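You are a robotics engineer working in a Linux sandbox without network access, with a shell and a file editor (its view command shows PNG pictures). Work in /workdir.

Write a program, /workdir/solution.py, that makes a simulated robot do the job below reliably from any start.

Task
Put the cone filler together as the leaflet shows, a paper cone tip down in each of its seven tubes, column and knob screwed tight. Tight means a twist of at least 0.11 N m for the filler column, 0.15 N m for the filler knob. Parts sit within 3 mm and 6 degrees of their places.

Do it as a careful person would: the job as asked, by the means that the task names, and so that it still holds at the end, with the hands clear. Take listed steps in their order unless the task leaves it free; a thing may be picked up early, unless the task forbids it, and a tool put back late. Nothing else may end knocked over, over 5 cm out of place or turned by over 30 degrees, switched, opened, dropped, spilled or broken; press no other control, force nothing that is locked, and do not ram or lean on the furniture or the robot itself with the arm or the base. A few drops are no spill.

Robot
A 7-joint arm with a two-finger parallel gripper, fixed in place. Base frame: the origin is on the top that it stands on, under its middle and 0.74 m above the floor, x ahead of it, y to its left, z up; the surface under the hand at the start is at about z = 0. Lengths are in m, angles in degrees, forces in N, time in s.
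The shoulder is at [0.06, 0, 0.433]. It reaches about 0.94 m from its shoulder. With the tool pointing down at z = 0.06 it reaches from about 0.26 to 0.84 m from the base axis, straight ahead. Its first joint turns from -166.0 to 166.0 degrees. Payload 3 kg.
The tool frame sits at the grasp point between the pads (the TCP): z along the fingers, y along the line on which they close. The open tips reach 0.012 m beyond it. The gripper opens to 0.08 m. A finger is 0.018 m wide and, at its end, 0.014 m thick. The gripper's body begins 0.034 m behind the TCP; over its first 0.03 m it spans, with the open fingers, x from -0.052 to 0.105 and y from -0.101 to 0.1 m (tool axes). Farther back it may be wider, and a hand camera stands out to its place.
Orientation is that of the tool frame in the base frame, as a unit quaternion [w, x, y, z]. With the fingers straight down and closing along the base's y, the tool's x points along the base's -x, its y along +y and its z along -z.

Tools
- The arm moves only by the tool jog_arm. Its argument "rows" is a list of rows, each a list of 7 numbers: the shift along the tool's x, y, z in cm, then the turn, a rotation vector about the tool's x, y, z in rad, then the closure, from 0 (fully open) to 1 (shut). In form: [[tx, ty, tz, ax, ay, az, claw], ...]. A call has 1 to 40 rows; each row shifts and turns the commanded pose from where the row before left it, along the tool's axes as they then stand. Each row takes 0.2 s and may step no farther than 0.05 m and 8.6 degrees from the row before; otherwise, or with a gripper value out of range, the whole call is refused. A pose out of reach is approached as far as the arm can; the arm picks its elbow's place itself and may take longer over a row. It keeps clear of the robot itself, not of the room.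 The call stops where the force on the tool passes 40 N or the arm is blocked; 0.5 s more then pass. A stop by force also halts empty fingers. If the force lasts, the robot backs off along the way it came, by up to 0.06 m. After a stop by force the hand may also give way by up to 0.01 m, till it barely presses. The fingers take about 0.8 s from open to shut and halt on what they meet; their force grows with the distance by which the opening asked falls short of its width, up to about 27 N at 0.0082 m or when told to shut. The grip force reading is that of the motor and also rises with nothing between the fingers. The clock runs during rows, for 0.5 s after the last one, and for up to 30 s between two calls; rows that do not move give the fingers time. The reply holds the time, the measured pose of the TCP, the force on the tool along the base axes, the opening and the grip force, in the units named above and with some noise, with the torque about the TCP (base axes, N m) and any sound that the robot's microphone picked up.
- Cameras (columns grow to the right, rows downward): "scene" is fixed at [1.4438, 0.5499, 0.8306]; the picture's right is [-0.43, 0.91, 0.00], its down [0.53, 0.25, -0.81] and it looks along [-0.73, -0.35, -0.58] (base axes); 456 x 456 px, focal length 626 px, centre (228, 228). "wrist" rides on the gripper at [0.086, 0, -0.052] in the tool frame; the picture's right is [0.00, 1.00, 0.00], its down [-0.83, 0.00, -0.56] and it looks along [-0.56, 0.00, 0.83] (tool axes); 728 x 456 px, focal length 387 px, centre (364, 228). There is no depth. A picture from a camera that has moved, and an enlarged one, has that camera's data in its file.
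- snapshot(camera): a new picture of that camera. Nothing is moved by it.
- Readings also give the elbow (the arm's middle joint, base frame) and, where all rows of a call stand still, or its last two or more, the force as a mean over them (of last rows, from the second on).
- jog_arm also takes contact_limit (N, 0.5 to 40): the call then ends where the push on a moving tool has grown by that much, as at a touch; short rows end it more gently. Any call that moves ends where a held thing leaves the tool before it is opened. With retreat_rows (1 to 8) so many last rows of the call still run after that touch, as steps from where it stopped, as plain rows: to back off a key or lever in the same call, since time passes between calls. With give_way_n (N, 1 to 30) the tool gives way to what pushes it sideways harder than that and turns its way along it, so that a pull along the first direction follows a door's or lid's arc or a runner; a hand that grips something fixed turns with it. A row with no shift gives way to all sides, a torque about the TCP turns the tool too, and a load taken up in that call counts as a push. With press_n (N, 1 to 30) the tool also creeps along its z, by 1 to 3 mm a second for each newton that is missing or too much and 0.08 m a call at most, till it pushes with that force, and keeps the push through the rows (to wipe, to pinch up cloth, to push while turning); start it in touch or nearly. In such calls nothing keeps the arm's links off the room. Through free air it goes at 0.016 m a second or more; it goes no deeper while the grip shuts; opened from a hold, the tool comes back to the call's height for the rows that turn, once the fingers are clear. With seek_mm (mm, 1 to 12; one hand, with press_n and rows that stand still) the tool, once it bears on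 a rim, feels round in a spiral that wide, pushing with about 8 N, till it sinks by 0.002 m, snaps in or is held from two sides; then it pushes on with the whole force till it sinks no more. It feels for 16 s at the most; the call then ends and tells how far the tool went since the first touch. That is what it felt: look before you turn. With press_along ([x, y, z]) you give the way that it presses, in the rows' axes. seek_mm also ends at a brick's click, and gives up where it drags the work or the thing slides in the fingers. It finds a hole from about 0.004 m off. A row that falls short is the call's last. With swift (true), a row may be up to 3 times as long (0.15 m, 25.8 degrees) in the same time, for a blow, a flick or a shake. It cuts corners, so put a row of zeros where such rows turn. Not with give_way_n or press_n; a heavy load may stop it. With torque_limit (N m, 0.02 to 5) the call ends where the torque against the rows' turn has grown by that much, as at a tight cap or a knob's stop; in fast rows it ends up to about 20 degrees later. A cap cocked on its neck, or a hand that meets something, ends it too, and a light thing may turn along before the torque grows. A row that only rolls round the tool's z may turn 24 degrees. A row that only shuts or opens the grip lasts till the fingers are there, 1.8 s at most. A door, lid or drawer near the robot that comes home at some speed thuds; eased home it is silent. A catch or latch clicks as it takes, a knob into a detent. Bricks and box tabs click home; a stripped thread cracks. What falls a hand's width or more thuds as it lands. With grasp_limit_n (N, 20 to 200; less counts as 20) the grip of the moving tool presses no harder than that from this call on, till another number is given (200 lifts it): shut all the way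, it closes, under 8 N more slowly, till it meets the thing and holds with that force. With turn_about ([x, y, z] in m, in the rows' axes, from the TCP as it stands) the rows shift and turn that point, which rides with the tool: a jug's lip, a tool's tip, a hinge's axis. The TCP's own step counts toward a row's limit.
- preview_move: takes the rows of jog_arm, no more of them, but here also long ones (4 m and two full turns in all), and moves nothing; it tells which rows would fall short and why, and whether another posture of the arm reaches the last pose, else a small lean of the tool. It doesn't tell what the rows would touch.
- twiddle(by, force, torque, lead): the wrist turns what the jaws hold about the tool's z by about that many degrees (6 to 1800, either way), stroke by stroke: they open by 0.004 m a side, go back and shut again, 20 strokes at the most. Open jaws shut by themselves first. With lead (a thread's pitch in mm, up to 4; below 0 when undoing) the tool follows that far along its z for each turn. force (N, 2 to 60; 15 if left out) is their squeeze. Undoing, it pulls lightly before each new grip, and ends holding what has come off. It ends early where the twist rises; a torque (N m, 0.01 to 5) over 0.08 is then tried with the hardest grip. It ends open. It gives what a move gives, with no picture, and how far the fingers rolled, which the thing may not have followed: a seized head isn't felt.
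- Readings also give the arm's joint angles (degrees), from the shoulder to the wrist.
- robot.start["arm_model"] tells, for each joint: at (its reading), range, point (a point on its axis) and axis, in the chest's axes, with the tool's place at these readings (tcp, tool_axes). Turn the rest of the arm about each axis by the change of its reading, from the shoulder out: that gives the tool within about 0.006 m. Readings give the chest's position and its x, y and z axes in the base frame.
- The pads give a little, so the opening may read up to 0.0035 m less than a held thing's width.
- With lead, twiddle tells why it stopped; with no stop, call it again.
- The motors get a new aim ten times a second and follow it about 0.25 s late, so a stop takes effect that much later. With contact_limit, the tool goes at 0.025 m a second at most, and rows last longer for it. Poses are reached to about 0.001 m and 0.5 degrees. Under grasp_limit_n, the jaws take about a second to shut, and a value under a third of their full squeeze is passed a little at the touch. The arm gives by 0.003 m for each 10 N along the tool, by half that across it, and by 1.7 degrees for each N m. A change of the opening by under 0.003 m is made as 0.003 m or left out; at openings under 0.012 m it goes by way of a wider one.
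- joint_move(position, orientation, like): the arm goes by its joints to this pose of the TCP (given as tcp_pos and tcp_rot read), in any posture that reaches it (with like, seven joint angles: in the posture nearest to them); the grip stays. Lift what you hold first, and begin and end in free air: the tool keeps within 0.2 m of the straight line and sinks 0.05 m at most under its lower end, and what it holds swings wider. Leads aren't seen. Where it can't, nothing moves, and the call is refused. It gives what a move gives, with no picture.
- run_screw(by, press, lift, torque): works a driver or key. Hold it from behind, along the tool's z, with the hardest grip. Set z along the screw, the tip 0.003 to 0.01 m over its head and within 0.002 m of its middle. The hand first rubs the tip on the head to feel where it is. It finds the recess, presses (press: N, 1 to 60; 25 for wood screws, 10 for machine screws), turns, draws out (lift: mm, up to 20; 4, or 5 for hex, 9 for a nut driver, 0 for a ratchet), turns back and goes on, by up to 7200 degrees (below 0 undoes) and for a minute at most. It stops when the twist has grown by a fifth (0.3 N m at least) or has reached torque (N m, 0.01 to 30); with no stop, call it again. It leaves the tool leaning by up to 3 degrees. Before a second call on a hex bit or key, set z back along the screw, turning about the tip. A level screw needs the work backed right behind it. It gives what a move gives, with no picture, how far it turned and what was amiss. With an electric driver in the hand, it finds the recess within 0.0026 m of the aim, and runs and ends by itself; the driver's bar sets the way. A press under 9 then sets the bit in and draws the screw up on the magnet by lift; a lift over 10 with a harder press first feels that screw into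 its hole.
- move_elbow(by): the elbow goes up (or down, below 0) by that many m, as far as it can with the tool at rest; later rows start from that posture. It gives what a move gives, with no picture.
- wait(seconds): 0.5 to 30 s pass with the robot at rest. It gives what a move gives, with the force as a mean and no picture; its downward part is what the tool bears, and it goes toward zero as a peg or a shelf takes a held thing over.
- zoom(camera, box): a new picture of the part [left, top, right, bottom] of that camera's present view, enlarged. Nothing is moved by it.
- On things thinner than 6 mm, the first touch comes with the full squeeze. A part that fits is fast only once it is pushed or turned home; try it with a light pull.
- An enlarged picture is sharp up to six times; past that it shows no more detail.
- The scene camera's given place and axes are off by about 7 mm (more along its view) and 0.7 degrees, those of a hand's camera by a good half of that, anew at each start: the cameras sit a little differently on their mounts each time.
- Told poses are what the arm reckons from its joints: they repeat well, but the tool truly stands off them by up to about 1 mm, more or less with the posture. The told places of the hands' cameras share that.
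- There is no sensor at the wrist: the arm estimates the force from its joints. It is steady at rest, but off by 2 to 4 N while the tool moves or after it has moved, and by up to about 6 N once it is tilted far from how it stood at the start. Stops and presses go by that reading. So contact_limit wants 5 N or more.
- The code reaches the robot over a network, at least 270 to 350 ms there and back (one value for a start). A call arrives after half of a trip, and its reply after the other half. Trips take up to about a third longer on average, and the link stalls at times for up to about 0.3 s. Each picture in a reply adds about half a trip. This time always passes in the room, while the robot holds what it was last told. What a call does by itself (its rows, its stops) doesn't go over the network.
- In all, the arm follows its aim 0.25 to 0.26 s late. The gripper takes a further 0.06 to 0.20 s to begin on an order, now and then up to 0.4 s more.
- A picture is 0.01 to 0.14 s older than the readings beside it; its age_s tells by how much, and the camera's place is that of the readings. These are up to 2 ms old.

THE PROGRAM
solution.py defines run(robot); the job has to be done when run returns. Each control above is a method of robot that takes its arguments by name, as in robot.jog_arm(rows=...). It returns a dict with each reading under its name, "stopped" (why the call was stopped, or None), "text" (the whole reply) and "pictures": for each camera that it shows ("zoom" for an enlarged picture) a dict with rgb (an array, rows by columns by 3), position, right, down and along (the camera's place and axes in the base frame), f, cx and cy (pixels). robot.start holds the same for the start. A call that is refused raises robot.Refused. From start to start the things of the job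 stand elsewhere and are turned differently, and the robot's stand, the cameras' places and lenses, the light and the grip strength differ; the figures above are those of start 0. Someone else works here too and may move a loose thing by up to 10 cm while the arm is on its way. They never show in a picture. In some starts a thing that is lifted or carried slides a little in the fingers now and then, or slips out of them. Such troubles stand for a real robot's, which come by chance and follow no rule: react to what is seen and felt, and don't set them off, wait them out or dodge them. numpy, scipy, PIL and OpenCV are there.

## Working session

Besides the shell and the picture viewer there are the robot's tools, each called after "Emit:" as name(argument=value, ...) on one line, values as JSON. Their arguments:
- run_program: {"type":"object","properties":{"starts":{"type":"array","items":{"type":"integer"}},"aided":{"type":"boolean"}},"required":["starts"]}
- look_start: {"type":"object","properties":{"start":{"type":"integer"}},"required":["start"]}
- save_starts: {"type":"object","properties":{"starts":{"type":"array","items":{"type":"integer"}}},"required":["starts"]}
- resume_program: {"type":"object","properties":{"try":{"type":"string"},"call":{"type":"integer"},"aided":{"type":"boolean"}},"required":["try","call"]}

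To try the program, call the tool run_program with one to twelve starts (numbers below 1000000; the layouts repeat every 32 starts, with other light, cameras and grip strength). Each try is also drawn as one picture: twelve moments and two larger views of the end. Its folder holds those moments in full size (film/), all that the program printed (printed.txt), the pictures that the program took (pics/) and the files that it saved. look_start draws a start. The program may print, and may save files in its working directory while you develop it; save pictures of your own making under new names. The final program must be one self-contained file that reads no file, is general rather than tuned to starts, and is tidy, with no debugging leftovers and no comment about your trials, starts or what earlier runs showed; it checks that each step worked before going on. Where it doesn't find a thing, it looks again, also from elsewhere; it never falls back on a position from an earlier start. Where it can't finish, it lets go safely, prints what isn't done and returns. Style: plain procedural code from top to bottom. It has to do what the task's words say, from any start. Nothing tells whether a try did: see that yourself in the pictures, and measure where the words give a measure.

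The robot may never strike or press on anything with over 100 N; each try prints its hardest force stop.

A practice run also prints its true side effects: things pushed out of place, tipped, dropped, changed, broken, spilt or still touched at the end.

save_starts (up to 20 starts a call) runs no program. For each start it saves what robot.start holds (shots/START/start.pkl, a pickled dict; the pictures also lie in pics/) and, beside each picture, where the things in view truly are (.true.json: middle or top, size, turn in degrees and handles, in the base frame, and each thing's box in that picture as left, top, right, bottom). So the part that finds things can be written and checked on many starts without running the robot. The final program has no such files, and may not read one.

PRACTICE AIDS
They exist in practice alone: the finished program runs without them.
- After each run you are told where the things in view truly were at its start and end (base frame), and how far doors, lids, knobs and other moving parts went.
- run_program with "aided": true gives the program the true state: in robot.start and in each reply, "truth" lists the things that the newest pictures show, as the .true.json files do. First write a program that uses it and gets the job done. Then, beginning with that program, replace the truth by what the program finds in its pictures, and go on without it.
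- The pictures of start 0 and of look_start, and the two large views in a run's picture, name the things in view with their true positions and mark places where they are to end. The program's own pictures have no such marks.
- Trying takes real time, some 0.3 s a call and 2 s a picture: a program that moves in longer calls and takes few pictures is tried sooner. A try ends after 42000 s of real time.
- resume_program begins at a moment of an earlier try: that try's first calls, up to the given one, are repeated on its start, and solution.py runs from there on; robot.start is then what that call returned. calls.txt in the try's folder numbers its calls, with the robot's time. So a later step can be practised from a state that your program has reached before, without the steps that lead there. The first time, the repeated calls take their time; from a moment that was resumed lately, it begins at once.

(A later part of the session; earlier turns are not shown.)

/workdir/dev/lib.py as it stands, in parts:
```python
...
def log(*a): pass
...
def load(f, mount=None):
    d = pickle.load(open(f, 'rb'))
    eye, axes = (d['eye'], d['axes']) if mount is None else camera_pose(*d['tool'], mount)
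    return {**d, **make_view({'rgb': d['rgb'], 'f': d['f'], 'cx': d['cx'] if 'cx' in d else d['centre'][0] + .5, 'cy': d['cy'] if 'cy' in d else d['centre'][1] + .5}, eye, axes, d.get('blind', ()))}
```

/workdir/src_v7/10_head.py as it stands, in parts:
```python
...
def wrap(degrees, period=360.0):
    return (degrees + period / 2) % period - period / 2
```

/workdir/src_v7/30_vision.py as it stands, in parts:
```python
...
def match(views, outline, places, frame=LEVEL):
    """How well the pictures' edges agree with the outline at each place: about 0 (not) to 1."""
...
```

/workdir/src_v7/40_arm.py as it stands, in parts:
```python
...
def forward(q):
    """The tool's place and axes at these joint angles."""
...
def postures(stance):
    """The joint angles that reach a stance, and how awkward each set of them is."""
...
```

```bash
cd /workdir; grep -E '^(tube|stray|TROUBLE|STEP tube|MARK s|NOT|FELT|review tube)' runs/056_start143/log.txt | cut -c1-230 | head -70
```

```text
tube [0.72, 0.71, 0.7, 0.67, 0.33] [[707.1, 231.7, 6.0], [721.1, 179.8, 6.0], [748.4, 226.5, 6.0], [762.4, 173.8, 6.0], [789.8, 220.5, 6.0]]
tube [0.78, 0.78, 0.78, 0.77, 0.77, 0.72, 0.71, 0.24, 0.21, 0.19, 0.17] [[748.1, 229.0, 6.0], [720.1, 182.4, 6.0], [761.5, 176.3, 6.0], [706.1, 235.0, 6.0], [803.4, 171.0, 6.0], [830.8, 217.7, 6.0], [789.5, 223.0, 6.0]]
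MARK survey 38 cpu 12
STEP tube 0
STEP tube 1
STEP tube 2
STEP tube 3
FELT [-0.6, -1.2, 8.6]
NOT IN
FELT [-0.4, 0.1, 9.0]
NOT IN
FELT [-1.2, 0.2, 9.3]
NOT IN
TROUBLE the tube would not go in
review tube 0 0.74 [1.0, -1.0, -1.0]
review tube 1 0.77 [2.0, -0.5, -1.0]
review tube 2 0.76 [1.5, 2.5, -1.0]
review tube 3 0.39 [3.5, -2.5, 19.0]
review tube 4 0.18 [3.5, -1.5, 23.0]
review tube 5 0.17 [-1.5, 1.0, -12.0]
review tube 6 0.27 [3.0, -3.5, 32.0]
tube [0.57, 0.43, 0.37] [[803.0, 170.6, 6.0], [789.0, 220.6, 6.0], [681.6, 183.9, 6.0]]
tube [0.77, 0.66, 0.49, 0.48, 0.45, 0.44, 0.42, 0.38, 0.31] [[803.6, 171.6, 6.0], [830.9, 218.2, 6.0], [720.3, 213.5, 6.0]]
stray knob 0.27 [272.2, 281.9, 12.5] False
stray knob 0.39 [274.8, 278.9, 12.8] 52
stray knob 0.78 [271.4, 259.0, 14.8] 65
stray tube 0.21 [784.8, 182.2, 78.5] False
stray tube 0.23 [695.9, 201.6, 78.5] False
stray tube 0.07 [706.1, 158.8, 52.5] False
stray tube 0.11 [731.6, 182.6, 52.5] False
stray tube 0.17 [767.5, 237.1, 78.5] False
stray cone 0.23 [778.0, 180.8, 80.5] False
stray cone 0.25 [800.7, 176.2, 54.5] False
stray cone 0.85 [231.2, 162.6, 80.5] False
stray cone 0.23 [266.0, 120.0, 80.5] False
MARK stock343 343 cpu 67
STEP tube 3
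FELT [1.6, -3.8, -5.0]
STEP tube 4
FELT [5.0, -0.3, -5.9]
STEP tube 5
FELT [2.5, 1.6, -6.1]
STEP tube 6
TROUBLE no tube was found
review tube 0 0.71 [0.0, 0.5, 0.0]
review tube 1 0.74 [0.5, 0.5, -1.0]
review tube 2 0.76 [0.0, 0.5, -1.0]
review tube 3 0.71 [-0.5, 0.5, 0.0]
review tube 4 0.71 [0.0, 0.5, 0.0]
review tube 5 0.7 [0.0, 0.0, -1.0]
review tube 6 0.1 [-2.5, 0.0, -3.0]
tube [0.47] [[789.2, 220.4, 6.0]]
tube [0.7, 0.36, 0.36, 0.36, 0.29, 0.27, 0.24] [[789.2, 222.9, 6.0]]
stray knob 0.92 [272.3, 261.4, 12.5] False
MARK stock447 447 cpu 81
STEP tube 6
review tube 0 0.66 [-0.5, 0.5, 0.0]
review tube 1 0.71 [0.0, 0.5, -1.0]
review tube 2 0.68 [0.0, 1.0, 0.0]
review tube 3 0.68 [-0.5, 0.0, 1.0]
review tube 4 0.66 [0.5, 0.5, 0.0]
review tube 5 0.64 [0.0, 1.0, 0.0]
review tube 6 0.62 [-0.5, 1.0, 0.0]
```

```bash
cd /workdir; grep -vE '^(  |way|grips|ends)' runs/056_start143/log.txt | sed -n '/STEP column/,/STEP cone 0/p' | grep -vE '^(review|stray|sight|cone|dish|knob)' | cut -c1-150 | head -150
```

```text
STEP column None
lowered [0.3, 0.9, -0.5]
held column 1 score 0.66 moved [-0.2, 0.5, 0.8] turned [-0.2 -0.  -0. ] offset [-0.5, 0.5, 97.3] 
mouth base 0.94 [-0.1, -0.4, -0.2] 0.0
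lowered [-0.2, 0.1, 0.4]
held column 1 score 0.59 moved [-0.3, -0.0, 0.1] turned [ 0.  -0.1 -0. ] offset [-0.7, 0.5, 97.4] 
mouth base 0.94 [-0.1, -0.2, 0.5] 0.0
lowered [0.2, 0.0, 4.8]
FOOT [0.2, 0.0, 26.8]
settled [0.1, 0.3, 26.8]
SEATED column 0.67 [-0.1, -0.4, 0.3] 18.7
base 0.88 [-0.4, -0.5, 0.4] -0.1
MARK column 79 cpu 18
STEP disc None
held disc 1 score 0.73 moved [0.1, -0.1, 0.1] turned [-0.1 -0.2 -0.1] offset [0.4, -0.1, 18.9] 
filler seen 0.35 0.93
lowered [-0.4, -0.5, 0.0]
lowered [0.4, 0.0, -0.5]
SEATED disc 0.83 [-0.1, -0.2, -0.0] -0.2
MARK disc 99 cpu 21
STEP tube 0
lowered [0.2, 0.5, -0.4]
held tube 1 score 0.70 moved [-0.2, -0.2, 0.1] turned [ 0.2 -0.2  0.1] offset [-24.0, -0.2, 97.0] 
mouth disc 0.86 [-0.3, 0.0, 1.5] -0.2
lowered [0.4, 0.2, 0.1]
held tube 1 score 0.69 moved [-0.0, -0.0, -0.3] turned [ 0.  -0.2  0. ] offset [-24.0, -0.3, 96.7] 
mouth disc 0.85 [-0.0, -0.0, 0.8] -0.1
lowered [0.1, -0.3, 0.2]
lowered [0.6, 0.5, 0.2]
lowered [-0.0, 0.2, -0.1]
SEATED tube 0.65 [-0.8, -0.1, -0.0] 18.8
MARK tube0 122 cpu 23
STEP tube 1
lowered [-0.1, 0.5, 0.5]
held tube 1 score 0.57 moved [0.2, -0.6, 0.0] turned [ 0.3 -0.2  0.1] offset [-23.9, -0.6, 97.4] 
mouth disc 0.8 [-0.1, 0.2, 1.2] -0.1
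lowered [0.1, -1.1, -0.2]
held tube 1 score 0.69 moved [0.0, 0.1, -0.4] turned [-0.  -0.2 -0. ] offset [-23.9, -0.5, 97.0] 
mouth disc 0.79 [-0.1, 0.3, 1.0] -0.1
lowered [-0.7, -0.3, -0.0]
lowered [0.2, -0.2, -0.0]
lowered [-0.3, 0.1, -0.2]
SEATED tube 0.73 [-0.2, -0.1, 0.1] 18.8
MARK tube1 145 cpu 25
STEP tube 2
lowered [-0.0, -0.2, 0.0]
held tube 1 score 0.64 moved [0.1, 0.1, 0.5] turned [-0.1 -0.1 -0. ] offset [-24.1, 0.1, 97.1] 
mouth disc 0.78 [-0.4, 0.1, 1.0] -0.3
lowered [0.6, 0.6, -0.5]
held tube 1 score 0.75 moved [-0.0, 0.1, -0.2] turned [-0.1 -0.2 -0. ] offset [-24.1, 0.2, 96.8] 
mouth disc 0.76 [-0.3, 0.3, 1.2] -0.3
lowered [-0.1, 0.3, 0.2]
lowered [-0.1, -0.3, -0.6]
lowered [0.4, 0.2, -0.2]
SEATED tube 0.69 [0.3, 0.4, 0.4] 18.8
MARK tube2 168 cpu 28
STEP tube 3
lowered [0.4, -0.4, 0.3]
held tube 1 score 0.70 moved [0.4, -0.7, 0.3] turned [ 0.4 -0.   0.1] offset [-23.4, -0.7, 97.0] 
mouth disc 0.73 [-0.1, -0.1, 1.5] -0.5
lowered [-0.6, 0.4, 0.4]
held tube 1 score 0.73 moved [-0.1, -0.2, -0.2] turned [-0.  -0.2 -0. ] offset [-23.6, -0.9, 96.8] 
mouth disc 0.67 [-0.3, 0.2, 1.4] -0.6
lowered [0.8, -0.6, 0.1]
lowered [-0.6, -0.5, 15.4]
lowered [-0.8, -0.8, 16.0]
FELT [-0.6, -1.2, 8.6]
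lowered [-0.5, 0.8, 8.8]
NOT IN
lowered [-0.3, -0.2, -0.3]
held tube 1 score 0.69 moved [1.4, 0.4, 0.0] turned [-0.1  0.6 -0. ] offset [-22.2, -0.5, 96.8] 
mouth disc 0.72 [-0.4, 0.3, 1.4] 0.5
lowered [0.1, 0.2, -0.5]
held tube 1 score 0.73 moved [-0.1, -0.0, -0.3] turned [ 0.  -0.2  0. ] offset [-22.2, -0.6, 96.6] 
mouth disc 0.66 [-0.4, 0.5, 1.4] 0.7
lowered [0.7, 0.8, 0.3]
lowered [0.1, -0.2, 15.7]
lowered [-0.4, 0.0, 16.3]
FELT [-0.4, 0.1, 9.0]
lowered [0.0, -0.2, 8.6]
NOT IN
lowered [-0.1, 0.9, -0.1]
held tube 1 score 0.69 moved [1.8, 0.4, 0.2] turned [-0.2  0.9 -0.1] offset [-20.4, -0.2, 96.7] 
mouth disc 0.71 [-0.6, 0.5, 1.5] -1.1
lowered [0.3, -0.9, -0.3]
held tube 1 score 0.73 moved [-0.1, -0.0, -0.2] turned [ 0.  -0.1  0. ] offset [-20.5, -0.2, 96.6] 
mouth disc 0.67 [-0.6, 0.5, 1.1] -1.2
lowered [-0.3, 0.8, 0.4]
lowered [0.5, 0.3, 16.6]
lowered [-0.6, 0.0, 16.9]
FELT [-1.2, 0.2, 9.3]
lowered [0.1, -0.1, 9.9]
NOT IN
lowered [-0.5, 0.5, 0.3]
held tube 2 score 0.73 moved [4.2, 0.6, 1.5] turned [-0.4  2.9 -0.1] offset [-16.3, 0.4, 98.1] SLID
mouth disc 0.75 [-0.7, 0.4, 1.3] -4.5
TROUBLE the tube would not go in
MARK trouble247 247 cpu 39
filler 0.35 [-0.4, -0.2, 0.2] -4.3
tube [0.57, 0.43, 0.37] [[803.0, 170.6, 6.0], [789.0, 220.6, 6.0], [681.6, 183.9, 6.0]]
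tube [0.77, 0.66, 0.49, 0.48, 0.45, 0.44, 0.42, 0.38, 0.31] [[803.6, 171.6, 6.0], [830.9, 218.2, 6.0], [720.3, 213.5, 6.0]]
MARK stock343 343 cpu 67
STEP tube 3
lowered [0.4, -0.7, 0.2]
held tube 1 score 0.72 moved [-0.5, -0.5, -0.4] turned [ 0.3 -0.4  0.1] offset [-16.9, -0.1, 97.7] 
mouth disc 0.7 [0.3, 0.6, 1.7] -0.4
lowered [-0.3, 0.8, 0.1]
held tube 1 score 0.73 moved [-0.1, 0.0, -0.2] turned [-0.  -0.1 -0. ] offset [-16.9, -0.1, 97.5] 
mouth disc 0.65 [-0.0, 0.2, 1.2] -0.4
lowered [0.1, 0.9, 0.0]
lowered [-0.2, -0.7, 0.4]
lowered [0.3, -0.3, 6.8]
FELT [1.6, -3.8, -5.0]
SEATED tube 0.59 [0.8, -3.3, -0.6] 23.1
MARK tube3 360 cpu 68
STEP tube 4
lowered [0.3, -0.0, -0.3]
held tube 1 score 0.67 moved [-0.3, -0.3, -0.3] turned [ 0.2 -0.3  0.1] offset [-24.3, -0.3, 97.2] 
mouth disc 0.65 [-0.2, 0.2, 1.1] 3.4
lowered [0.2, -0.2, 0.2]
held tube 1 score 0.68 moved [-0.0, -0.1, -0.2] turned [ 0.1 -0.1  0. ] offset [-24.3, -0.4, 97.0] 
mouth disc 0.6 [0.1, 0.3, 1.1] 3.3
lowered [0.4, 0.4, -0.1]
lowered [0.6, 0.1, 0.6]
lowered [-0.3, -0.2, 6.2]
FELT [5.0, -0.3, -5.9]
SEATED tube 0.65 [3.4, -0.9, 0.0] 23.1
MARK tube4 387 cpu 70
STEP tube 5
lowered [-0.1, -0.1, -0.1]
held tube 1 score 0.52 moved [-0.1, -0.0, 0.4] turned [-0.  -0.2 -0. ] offset [-36.1, -0.0, 93.5] 
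mouth disc 0.53 [0.4, -0.1, 0.9] 3.7
lowered [0.1, 0.2, 0.4]
held tube 1 score 0.62 moved [-0.1, -0.2, -0.2] turned [ 0.1 -0.1  0. ] offset [-36.2, -0.2, 93.3] 
mouth disc 0.55 [0.2, 0.2, 1.2] 3.7
lowered [-0.1, 0.2, 0.0]
lowered [-0.6, 0.0, -0.3]
lowered [2.1, 0.5, 4.1]
FELT [2.5, 1.6, -6.1]
SEATED tube 0.65 [3.6, 1.9, -0.2] 23.1
MARK tube5 414 cpu 72
STEP tube 6
TROUBLE no tube was found
MARK trouble414 414 cpu 72
filler 0.64 [0.2, -0.2, -0.4] 3.9
tube [0.47] [[789.2, 220.4, 6.0]]
tube [0.7, 0.36, 0.36, 0.36, 0.29, 0.27, 0.24] [[789.2, 222.9, 6.0]]
MARK stock447 447 cpu 81
STEP tube 6
lowered [0.8, -0.0, 0.3]
```

```bash
cd /workdir; sed -n '/STEP tube 3/,/NOT IN/p' runs/056_start143/log.txt | head -42 | cut -c1-250; cd dev; grep -n 'look' ../runs/056_start143/log.txt | wc -l
```

```text
STEP tube 3
grips [(7.0, [-6.0, 14.0]), (7.1, [174.0, 14.0]), (7.1, [6.0, 14.0])]
  #169 jog_ t388 [446.1, 120.4, 165.6, -186.9, 14.3] q [14, 14, -7, 152, -79, 2, -87] F [0.5, 0.3, 1.5] M [-0.21, 0.08, -0.23] w 0.0276 0.1  
way 12.7 0.2 20.4
  #170 join t389 [471.1, 129.5, 196.1, -201.4, 14.2] q [11, 9, 1, 153, -51, 11, -97] F [0.1, -1.3, 1.7] M [0.04, 0.04, 0.02] w 0.0276 0.1  
  #171 join t393 [723.3, 220.5, 199.7, 9.1, 14.1] q [16, 51, 3, 73, 0, 70, 9] F [-1.5, -0.1, 0.3] M [-0.19, -0.19, 0.02] w 0.0276 0.0  
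  #172 join t394 [748.2, 229.3, 176.2, -5.8, 14.1] q [16, 59, 2, 62, 4, 72, 21] F [-0.8, 0.8, 0.0] M [-0.42, -0.17, -0.07] w 0.0276 0.1  
  look 41
sight tube 0.83 [-0.5, 0.2, 0.0] [747.5, 229.2, 6.0]
  #174 jog_ t396 [747.2, 229.2, 135.4, -5.5, 14.0] q [16, 64, 2, 60, 4, 69, 21] F [-0.3, 0.0, 0.5] M [-0.25, -0.12, -0.09] w 0.0276 0.0  
  look 42
sight tube 0.75 [0.7, -0.4, 0.0] [748.3, 228.8, 6.0]
  #176 jog_ t399 [748.7, 229.4, 105.8, -5.5, 14.0] q [16, 68, 2, 57, 4, 68, 21] F [1.3, -1.4, 0.3] M [-0.08, 0.04, -0.12] w 0.0276 0.0  
  #177 jog_ t400 [748.7, 229.5, 105.6, -5.5, 14.0] q [16, 68, 2, 57, 4, 68, 21] F [1.3, -1.3, 0.4] M [-0.04, 0.05, -0.13] w 0.0186 39.0  
  #178 jog_ t402 [748.2, 229.4, 140.9, -5.5, 14.0] q [16, 63, 2, 60, 4, 70, 21] F [-0.8, 0.0, -0.5] M [0.02, 0.0, -0.15] w 0.0186 38.7  
ends [(4.5, [-143.0, 14.0]), (4.6, [-131.0, 14.0]), (6.4, [-119.0, 14.0])]
way 30.4 0.285 13.4
  #179 join t404 [728.5, 219.6, 284.8, 8.5, 14.0] q [16, 46, 3, 69, 0, 79, 10] F [-0.4, -1.8, -1.0] M [0.03, -0.05, -0.19] w 0.0186 39.2  
  #180 join t410 [435.1, 84.1, 274.1, -143.4, 14.1] q [45, -17, -39, 166, -13, 15, -198] F [-0.1, -3.3, 1.2] M [0.24, -0.11, -0.35] w 0.0186 39.1  
  #181 jog_ t412 [435.3, 83.1, 239.9, -143.4, 14.2] q [62, -11, -56, 167, -11, 7, -201] F [-1.3, -1.6, 2.6] M [-0.12, 0.05, -0.23] w 0.0186 38.7  
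lowered [0.4, -0.4, 0.3]
  look 43
  true cone tube [0.6, -0.2, -0.0] tilt 1 
held tube 1 score 0.70 moved [0.4, -0.7, 0.3] turned [ 0.4 -0.   0.1] offset [-23.4, -0.7, 97.0] 
mouth disc 0.73 [-0.1, -0.1, 1.5] -0.5
  #183 jog_ t416 [433.9, 83.3, 180.2, -143.5, 14.4] q [149, -11, -140, 166, 1, -6, -210] F [0.7, 0.6, 1.3] M [-0.21, 0.15, -0.31] w 0.0186 38.9  
lowered [-0.6, 0.4, 0.4]
  look 44
  true cone tube [0.2, 0.3, -0.0] tilt 0 
held tube 1 score 0.73 moved [-0.1, -0.2, -0.2] turned [-0.  -0.2 -0. ] offset [-23.6, -0.9, 96.8] 
mouth disc 0.67 [-0.3, 0.2, 1.4] -0.6
  #185 jog_ t418 [434.1, 83.3, 173.8, -143.5, 14.4] q [154, -12, -145, 165, 1, -8, -210] F [2.0, -0.7, 0.8] M [0.01, 0.14, -0.3] w 0.0186 39.6  
  #186 jog_ t419 [434.5, 84.3, 168.6, -143.5, 14.4] q [157, -13, -148, 165, 1, -9, -210] F [0.1, -0.6, 0.2] M [-0.06, -0.04, -0.31] w 0.0186 39.1  
  #187 jog_ t420 [435.2, 83.2, 155.7, -143.5, 14.3] q [163, -16, -154, 164, 0, -11, -210] F [1.3, -2.8, 1.5] M [0.03, 0.37, -0.01] w 0.0186 39.3  
lowered [0.8, -0.6, 0.1]
  #188 jog_ t422 [434.2, 82.7, 147.5, -143.4, 14.5] q [163, -18, -155, 164, -1, -13, -210] F [1.6, -1.0, 2.6] M [-0.2, 0.4, -0.11] w 0.0186 38.6 NOT 
  #189 jog_ t423 [434.3, 82.2, 148.9, -143.5, 14.5] q [162, -18, -155, 164, -1, -12, -210] F [0.6, -2.0, 1.8] M [-0.1, 0.22, -0.19] w 0.0186 39.1  
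  #190 jog_ t424 [434.2, 81.5, 142.0, -143.0, 14.6] q [164, -19, -157, 163, -2, -13, -210] F [0.0, -2.2, 1.3] M [-0.27, 0.18, -0.08] w 0.0186 39.6 NOT 
lowered [-0.6, -0.5, 15.4]
  #191 jog_ t426 [434.4, 81.0, 135.8, -143.1, 15.0] q [163, -21, -157, 163, -3, -14, -210] F [-1.1, -0.8, 0.4] M [-0.15, 0.07, -0.09] w 0.0186 39.1 NOT 
  #192 jog_ t427 [434.1, 81.1, 137.7, -143.1, 14.9] q [163, -21, -157, 163, -4, -14, -210] F [-0.2, -1.3, 0.0] M [-0.13, 0.13, -0.1] w 0.0186 38.7  
  #193 jog_ t428 [434.2, 80.0, 131.5, -143.1, 14.9] q [164, -22, -158, 162, -4, -15, -210] F [-1.1, -1.2, 1.6] M [-0.09, 0.11, -0.08] w 0.0186 39.2 NOT 
152
```

```bash
cd /workdir/dev; cat > j1.py <<'E'
import glob,re,sys,numpy as np,collections
tot=0;bad=collections.Counter()
for r in sys.argv[1:]:
  for f in sorted(glob.glob(f'/workdir/runs/{r}*/log.txt')):
    step='survey';ev={}
    for l in open(f):
        if l.startswith('STEP'): step=l.strip()[5:]; tot+=1
        if l.startswith('TROUBLE'): step='survey'
        m=re.match(r'  #(\d+) (\w+) t\d+ (\[.*?\]) q (\[.*?\]) F.* w [\d.]+ [-\d.]+ (NOT)? ?(.*)',l)
        if not m: continue
        q=np.array(eval(m[4])); s=eval(m[3])
        why=[]
        if q[6]<=-208 or q[6]>=119: why.append('q7')
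        if q[3]>=173: why.append('q4')
        if abs(q[2])>90: why.append('q3')
        if q[5]<=-31: why.append('q6')
        if m[5] and not m[6].strip() and m[2]=='jog_' : why.append('SHORT')
        if why and why!=['SHORT']: ev.setdefault(step,[]).append((m[1],why,s,q.tolist()))
    for k,v in ev.items(): print(f.split('/')[-2],k,len(v),sum('SHORT' in x[1] for x in v),v[-1])
print(tot)
E
python3 j1.py 041 042 043 044 045 05 | cut -c1-200
cat > t.py <<'E'
from lib import *
for z in (0.274,0.24,0.18,0.14,0.113):
  for h in (-143,-131,-119,-155,-170,180,160):
    q,s=postures(np.array([.435,.083,z,h,14])); 
    k=s.argmin(); neg=q[:,6]<-100
    print(z,h,q[k].round(),s[k].round(1),'| neg',q[neg][s[neg].argmin()].round() if neg.any() else None, s[neg].min().round(1) if neg.any() else None)
E
python3 t.py | grep -E '^0.(274|113) '
```

```text
041_start10 tube 3 1 0 ('186', ['q7'], [485.9, 63.3, 180.2, -160.1, 13.7], [-3, 13, 14, 157, 20, -3, -209])
041_start11 tube 1 10 0 ('156', ['q3'], [46.0, -407.3, 165.4, -260.2, 14.7], [14, -32, -124, 150, -96, 18, -123])
041_start11 tube 2 1 0 ('158', ['q3'], [46.0, -407.4, 165.4, -260.2, 14.7], [14, -32, -124, 150, -96, 18, -123])
041_start34 tube 2 8 0 ('169', ['q3'], [252.5, -330.9, 165.7, -215.7, 14.2], [89, -13, -154, 165, -6, -9, -205])
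041_start34 tube 3 1 0 ('171', ['q3'], [252.5, -331.0, 165.4, -215.7, 14.2], [89, -13, -154, 165, -6, -9, -205])
041_start38 tube 2 3 0 ('178', ['q6'], [391.4, -97.8, 115.7, -172.6, 14.3], [-71, 43, 58, 160, 56, -33, 92])
041_start38 tube 3 1 0 ('183', ['q3'], [192.7, -252.4, 200.5, -74.2, 27.7], [-157, 7, 91, 158, -3, 49, 12])
042_start13 tube 3 8 0 ('244', ['q3'], [466.6, 43.8, 166.3, -161.7, 14.1], [114, -30, -125, 150, -92, 16, -126])
042_start13 tube 4 1 0 ('246', ['q3'], [466.6, 43.6, 166.0, -161.7, 14.1], [114, -30, -125, 150, -92, 16, -126])
042_start14 tube 1 9 0 ('224', ['q3'], [47.2, -468.5, 165.9, -259.3, 21.1], [68, -21, -162, 153, 4, -14, -200])
042_start14 tube 2 1 0 ('226', ['q3'], [47.2, -468.6, 165.6, -259.3, 21.2], [68, -22, -162, 153, 4, -14, -200])
042_start32 tube 3 11 0 ('346', ['q3'], [447.3, 80.7, 160.6, -156.2, 13.8], [118, -31, -125, 151, -96, 17, -122])
042_start32 tube 4 1 0 ('348', ['q3'], [447.2, 80.7, 160.5, -156.2, 13.8], [118, -31, -125, 151, -96, 17, -122])
042_start36 tube 4 9 0 ('302', ['q3'], [246.3, 367.9, 166.2, -92.8, 14.2], [144, -78, -106, 151, -105, 59, -150])
042_start36 tube 5 1 0 ('304', ['q3'], [246.3, 367.9, 166.1, -92.8, 14.2], [144, -78, -106, 151, -105, 59, -150])
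043_start37 tube 3 8 0 ('289', ['q3'], [430.5, 78.3, 166.5, -156.3, 14.0], [111, -32, -119, 154, -98, 19, -122])
043_start37 tube 4 1 0 ('291', ['q3'], [430.7, 78.3, 166.3, -156.2, 14.1], [111, -32, -119, 154, -98, 19, -122])
043_start47 tube 3 24 7 ('371', ['q3'], [439.4, 85.8, 166.0, -131.6, 13.9], [132, -21, -139, 156, -68, 2, -170])
043_start47 tube 4 1 0 ('373', ['q3'], [439.7, 85.9, 166.0, -131.6, 14.0], [133, -21, -140, 156, -68, 2, -170])
044_start34 tube 2 21 1 ('231', ['q3'], [255.4, -332.5, 160.0, -216.0, 16.2], [88, -16, -154, 164, -8, -13, -204])
044_start34 tube 3 1 0 ('233', ['q3'], [255.6, -332.5, 159.8, -215.9, 16.4], [88, -16, -154, 164, -8, -13, -204])
044_start45 tube 3 10 0 ('287', ['q3'], [466.5, 44.2, 165.9, -161.6, 14.0], [110, -34, -121, 150, -93, 20, -126])
044_start45 tube 4 1 0 ('289', ['q3'], [466.6, 44.2, 165.6, -161.6, 14.0], [110, -34, -121, 150, -94, 20, -126])
045_start64 survey 4 3 ('351', ['q6'], [335.2, -128.4, 50.3, 25.8, -21.9], [-78, 50, 32, 164, 5, -32, -86])
045_start66 survey 1 0 ('275', ['q3'], [378.1, -368.2, 456.6, -74.1, 10.6], [49, 23, -108, 118, 24, 81, 5])
050_start43 tube 1 8 0 ('241', ['q3'], [41.2, -406.7, 165.1, -260.7, 14.0], [7, -37, -118, 150, -95, 23, -126])
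050_start43 tube 2 1 0 ('243', ['q3'], [41.2, -406.9, 165.0, -260.7, 14.1], [7, -37, -118, 150, -95, 23, -126])
050_start46 tube 3 59 32 ('577', ['q3'], [-15.4, -495.0, 160.5, -266.7, 44.1], [0, -61, -118, 137, -153, 26, -90])
050_start46 survey 1 0 ('579', ['q3'], [-15.4, -495.0, 160.2, -266.7, 44.1], [0, -61, -118, 137, -153, 26, -90])
056_start106 tube 3 7 0 ('189', ['q7'], [483.2, 61.6, 115.8, -160.0, 14.6], [-8, 27, 17, 154, 16, -15, -209])
056_start110 tube 1 9 0 ('143', ['q3'], [50.6, -470.0, 164.8, -259.4, 21.4], [68, -22, -161, 153, 4, -14, -200])
056_start110 tube 2 1 0 ('145', ['q3'], [50.2, -470.1, 164.9, -259.4, 21.4], [68, -22, -161, 153, 3, -14, -200])
056_start139 tube 1 8 0 ('145', ['q3'], [44.3, -407.2, 166.2, -260.3, 14.6], [6, -38, -117, 150, -97, 24, -126])
056_start139 tube 2 1 0 ('147', ['q3'], [44.2, -407.4, 165.9, -260.2, 14.6], [6, -38, -117, 150, -97, 24, -126])
056_start141 tube 3 11 0 ('199', ['q3'], [467.2, 44.7, 159.1, -161.7, 14.2], [108, -37, -121, 149, -96, 22, -126])
056_start141 tube 4 1 0 ('201', ['q3'], [467.3, 44.7, 158.9, -161.6, 14.2], [108, -37, -121, 149, -96, 22, -126])
056_start143 tube 3 48 21 ('241', ['q3'], [431.2, 81.2, 209.2, -143.1, 14.0], [104, -10, -103, 165, -31, 1, -186])
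056_start164 tube 4 8 0 ('217', ['q3'], [243.7, 366.5, 166.4, -92.8, 14.0], [144, -77, -106, 152, -105, 59, -149])
056_start164 tube 5 1 0 ('219', ['q3'], [243.6, 366.6, 166.1, -92.8, 14.0], [144, -77, -106, 152, -105, 59, -149])
056_start164 cone 4 7 5 ('372', ['q3', 'SHORT'], [244.7, 363.4, 226.6, -104.6, 21.0], [164, -6, -104, 166, 1, -8, -197])
056_start168 tube 1 1 0 ('147', ['q7'], [101.8, -486.9, 179.6, -253.1, 14.3], [-89, 18, 7, 147, 20, 2, -210])
056_start174 tube 1 9 0 ('145', ['q3'], [49.8, -469.1, 165.0, -259.2, 21.2], [67, -22, -161, 153, 3, -14, -199])
056_start174 tube 2 1 0 ('147', ['q3'], [49.7, -469.2, 165.0, -259.2, 21.2], [67, -22, -161, 153, 3, -14, -199])
056_start46 tube 1 9 0 ('184', ['q3'], [48.1, -470.4, 164.9, -259.4, 21.4], [68, -22, -161, 153, 2, -14, -199])
056_start46 tube 2 1 0 ('186', ['q3'], [48.2, -470.6, 164.7, -259.4, 21.4], [68, -22, -161, 153, 2, -14, -199])
732
0.274 -143 [  49.  -18.  -44.  166.  -19.   16. -195.] 1.8 | neg [  49.  -18.  -44.  166.  -19.   16. -195.] 1.8
0.274 -131 [-19. -16.  36. 163.  44.  24. 108.] 1.5 | neg [  64.  -24.  -64.  164.  -33.   21. -198.] 2.2
0.274 -119 [  8. -13.   5. 163.  30.  24. 105.] 0.8 | neg [  73.  -35.  -76.  161.  -48.   30. -201.] 3.3
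0.274 -155 [  38.  -16.  -32.  167.  -16.   14. -183.] 1.8 | neg [  38.  -16.  -32.  167.  -16.   14. -183.] 1.8
0.274 -170 [  35.  -15.  -28.  166.  -26.   14. -159.] 1.7 | neg [  35.  -15.  -28.  166.  -26.   14. -159.] 1.7
0.274 180 [  28.  -15.  -20.  166.  -27.   15. -147.] 1.5 | neg [  28.  -15.  -20.  166.  -27.   15. -147.] 1.5
0.274 160 [  13.  -14.   -1.  165.  -25.   18. -126.] 1.0 | neg [  13.  -14.   -1.  165.  -25.   18. -126.] 1.0
0.113 -143 [   1.   25.    2.  160.  -22.  -18. -192.] 0.4 | neg [   1.   25.    2.  160.  -22.  -18. -192.] 0.4
0.113 -131 [  -5.   26.    4.  158.  -36.  -15. -195.] 0.6 | neg [  -5.   26.    4.  158.  -36.  -15. -195.] 0.6
0.113 -119 [-25.  27.  34. 159.  19. -10. 105.] 0.7 | neg [ -16.   27.   11.  155.  -49.  -10. -198.] 1.1
0.113 -155 [   5.   25.    3.  161.   -8.  -20. -189.] 0.4 | neg [   5.   25.    3.  161.   -8.  -20. -189.] 0.4
0.113 -170 [  15.   25.   -2.  161.    0.  -20. -177.] 0.4 | neg [  15.   25.   -2.  161.    0.  -20. -177.] 0.4
0.113 180 [  21.   25.   -6.  161.    5.  -20. -168.] 0.3 | neg [  21.   25.   -6.  161.    5.  -20. -168.] 0.3
0.113 160 [  35.   26.  -14.  160.   13.  -16. -150.] 0.3 | neg [  35.   26.  -14.  160.   13.  -16. -150.] 0.3
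```

```bash
cd /workdir/dev; python3 -c "
import pickle
d=pickle.load(open('/workdir/shots/46/start.pkl','rb'))
print([j['range'] for j in d['arm_model']['joints']] if 'joints' in d['arm_model'] else d['arm_model'])" | cut -c1-900
cat > j2.py <<'E'
from lib import *
import re
def pairs(runs):
    out=[]
    for r in runs:
      for f in sorted(glob.glob(f'/workdir/runs/{r}*/log.txt')):
        prev=None
        for l in open(f):
            m=re.match(r'  #(\d+) (\w+) t(\d+) (\[.*?\]) q (\[.*?\]) F.* w [\d.]+ [-\d.]+ (NOT)? ?(.*)',l)
            if not m: continue
            cur=(np.array(eval(m[4]))/[1000,1000,1000,1,1],np.array(eval(m[5]),float),int(m[3]))
            if prev and m[2]=='jog_' and not m[6] and abs(wrap(cur[0][3]-prev[0][3]))<3: out.append((f.split('/')[-2],m[1],prev,cur))
            prev=cur
    return out
def jac(q):
    p,A=forward(q); J=[]
    for k in range(7):
        d=q.copy(); d[k]+=0.01; p2,A2=forward(d)
        J.append(np.r_[p2-p,Rotation.from_matrix(A2@A.T).as_rotvec()]/np.radians(0.01))
    return np.array(J).T
if __name__=='__main__':
    P=pairs(['056'])
    big=[p for p in P if abs(p[2][0][2]-p[3][0][2])>0.02]
    print(len(P),len(big))
    rows=[]
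    for name,n,a,b in big[::3]:
        q=a[1].copy(); d=b[0][:3]-a[0][:3]
        for k in range(10):
            J=jac(q); q+=np.degrees(np.linalg.pinv(J)@np.r_[d/10,0,0,0])
        nv=np.linalg.svd(jac(b[1]))[2][-1]; nv*=np.sign(nv[2])
        rows.append((abs(q-b[1]).max(),name,n,a[1],b[1],q.round(),(b[1]-q)@nv))
    e=np.array([r[0] for r in rows]); print(np.percentile(e,[50,75,90,95,99]))
    for r in sorted(rows,key=lambda r:-r[0])[:25]: print(r[1],r[2],r[3].astype(int),'->',r[4].astype(int),'pred',r[5].astype(int))
E
python3 j2.py
```

```text
{'at': [-52.43, -1.94, -1.29, 136.42, -0.09, 45.57, -53.65], 'range': [[-164.0, 164.0], [-99.0, 99.0], [-164.0, 164.0], [6.0, 174.0], [-164.0, 164.0], [-33.0, 179.0], [-209.0, 119.0]], 'point': [[0.06, 0.0, 0.0], [0.06, 0.0, 0.0], [0.0535, 0.0085, 0.3159], [0.1023, -0.058, 0.3186], [0.2987, -0.3254, 0.1084], [0.2987, -0.3254, 0.1084], [0.3507, -0.3962, 0.0014]], 'axis': [[0.0, 0.0, 1.0], [0.7927, 0.6097, 0.0], [-0.0206, 0.0268, 0.9994], [0.8062, 0.5916, 0.0008], [0.4225, -0.5749, -0.7007], [0.8056, 0.5925, -0.0004], [-0.0009, 0.0005, -1.0]], 'slides': [False, False, False, False, False, False, False], 'tcp': [0.3506, -0.3962, -0.0986], 'tool_axes': [[-1.0, 0.0002, 0.0009], [0.0002, 1.0, 0.0005], [-0.0009, 0.0005, -1.0]]}
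2780 1256
[0.82243091 0.99873257 1.41286463 2.24674359 8.48712868]
056_start139 137 [ -74   -3  -17  163   14    7 -204] -> [   4  -36 -114  152  -91   24 -129] pred [ -82   12    1  155   68    0 -247]
056_start164 209 [ 125   -7  -65  162    0    9 -207] -> [ 143  -77 -103  152 -103   60 -150] pred [ 213  -12 -155  161   -7   -4 -202]
056_start143 240 [ 164  -23 -158  162   -4  -14 -210] -> [ 137  -12 -136  164  -23   -3 -194] pred [ 138  -11 -134  165  -11   -4 -203]
056_start168 152 [ -96   22   10  146    3   -3 -197] -> [ -96   28    8  145   -8   -6 -189] pred [ -95   27    9  144    3   -7 -197]
056_start70 169 [-59 -17  54 168  64  19 108] -> [-64  12  59 161  84  -6  82] pred [-62  11  57 163  75  -5  91]
056_start46 174 [ -13   -4  -79  156    4    5 -197] -> [  40   -8 -135  155   -8   -2 -189] pred [  46   -8 -141  156  -13   -1 -184]
056_start139 368 [-24   4 -25 164   6  19  -4] -> [-32  11 -14 163  13  14  -9] pred [-27  11 -18 162  18  14 -12]
056_start143 136 [ -9   3  27 149 -33  28 -78] -> [-11  15  26 146 -53  25 -62] pred [ -6  14  21 146 -52  24 -63]
056_start46 459 [-31   4 -18 164  -5  18 -18] -> [-37  11 -12 163  -2  12 -20] pred [-33  11 -15 163   1  12 -22]
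056_start164 375 [  80   -8  -23  165  -26    1 -162] -> [  72    4  -22  158  -70   -6 -123] pred [  72    3  -24  159  -68   -7 -127]
056_start110 315 [-70   8   2 160   0  12  24] -> [-67  14   0 159   3   6  22] pred [-70  14   1 159  -1   7  24]
056_start139 187 [-108    2    6  139   13   50   36] -> [-111   16    9  140   13   36   34] pred [-108   15    6  140   15   36   33]
056_start70 246 [-19  16  -3 126   1  73  -1] -> [-22  24   0 125   0  66  -1] pred [-19  24  -3 126   1  66  -1]
056_start129 158 [-102    7   13  145   27   20  107] -> [-106   18   17  144   29   11  104] pred [-103   17   15  144   32   11  101]
056_start174 137 [  38   -8 -133  155   -6   -1 -191] -> [  69  -18 -164  154   -8  -11 -190] pred [  71  -18 -167  153   -8  -11 -189]
056_start141 237 [-22   6  17 143  16  40  44] -> [-24  16  19 143  13  31  45] pred [-21  16  16 143  15  31  43]
056_start168 171 [-102    9   11  141   25   29   84] -> [-105   19   14  140   27   21   81] pred [-103   18   12  140   28   21   80]
056_start143 460 [ 48   4 -46 141  45  46  54] -> [ 49  12 -46 140  55  47  46] pred [ 47  11 -44 140  54  46  47]
056_start139 52 [-120   16   23  146  -18   20  -82] -> [-118   22   20  144  -26   16  -76] pred [-116   22   18  144  -24   16  -77]
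056_start46 467 [-79  17 -15 121   2  49 -25] -> [-81  21 -12 122   2  43 -24] pred [-79  21 -14 122   3  44 -26]
056_start168 531 [-101   35   -4  158  -14    8    2] -> [-103   27   -2  161  -16   13    3] pred [-102   27   -3  162  -14   13    1]
056_start106 135 [ 21  11  -8 136 -21  37 -64] -> [ 23  20 -11 136 -22  29 -62] pred [ 21  20  -9 136 -23  29 -61]
056_start143 219 [ 163  -24 -158  162   -4  -15 -210] -> [ 137  -12 -134  165  -14   -5 -202] pred [ 139  -12 -136  166  -12   -5 -203]
056_start164 358 [ 81  10   1 161  16  30   7] -> [ 82  20   1 158  21  23   3] pred [ 80  20   3 158  19  23   4]
056_start174 160 [-22   0 -75 146  27  29  96] -> [-30  14 -65 144  51  32  78] pred [-32  13 -63 144  51  32  78]
```

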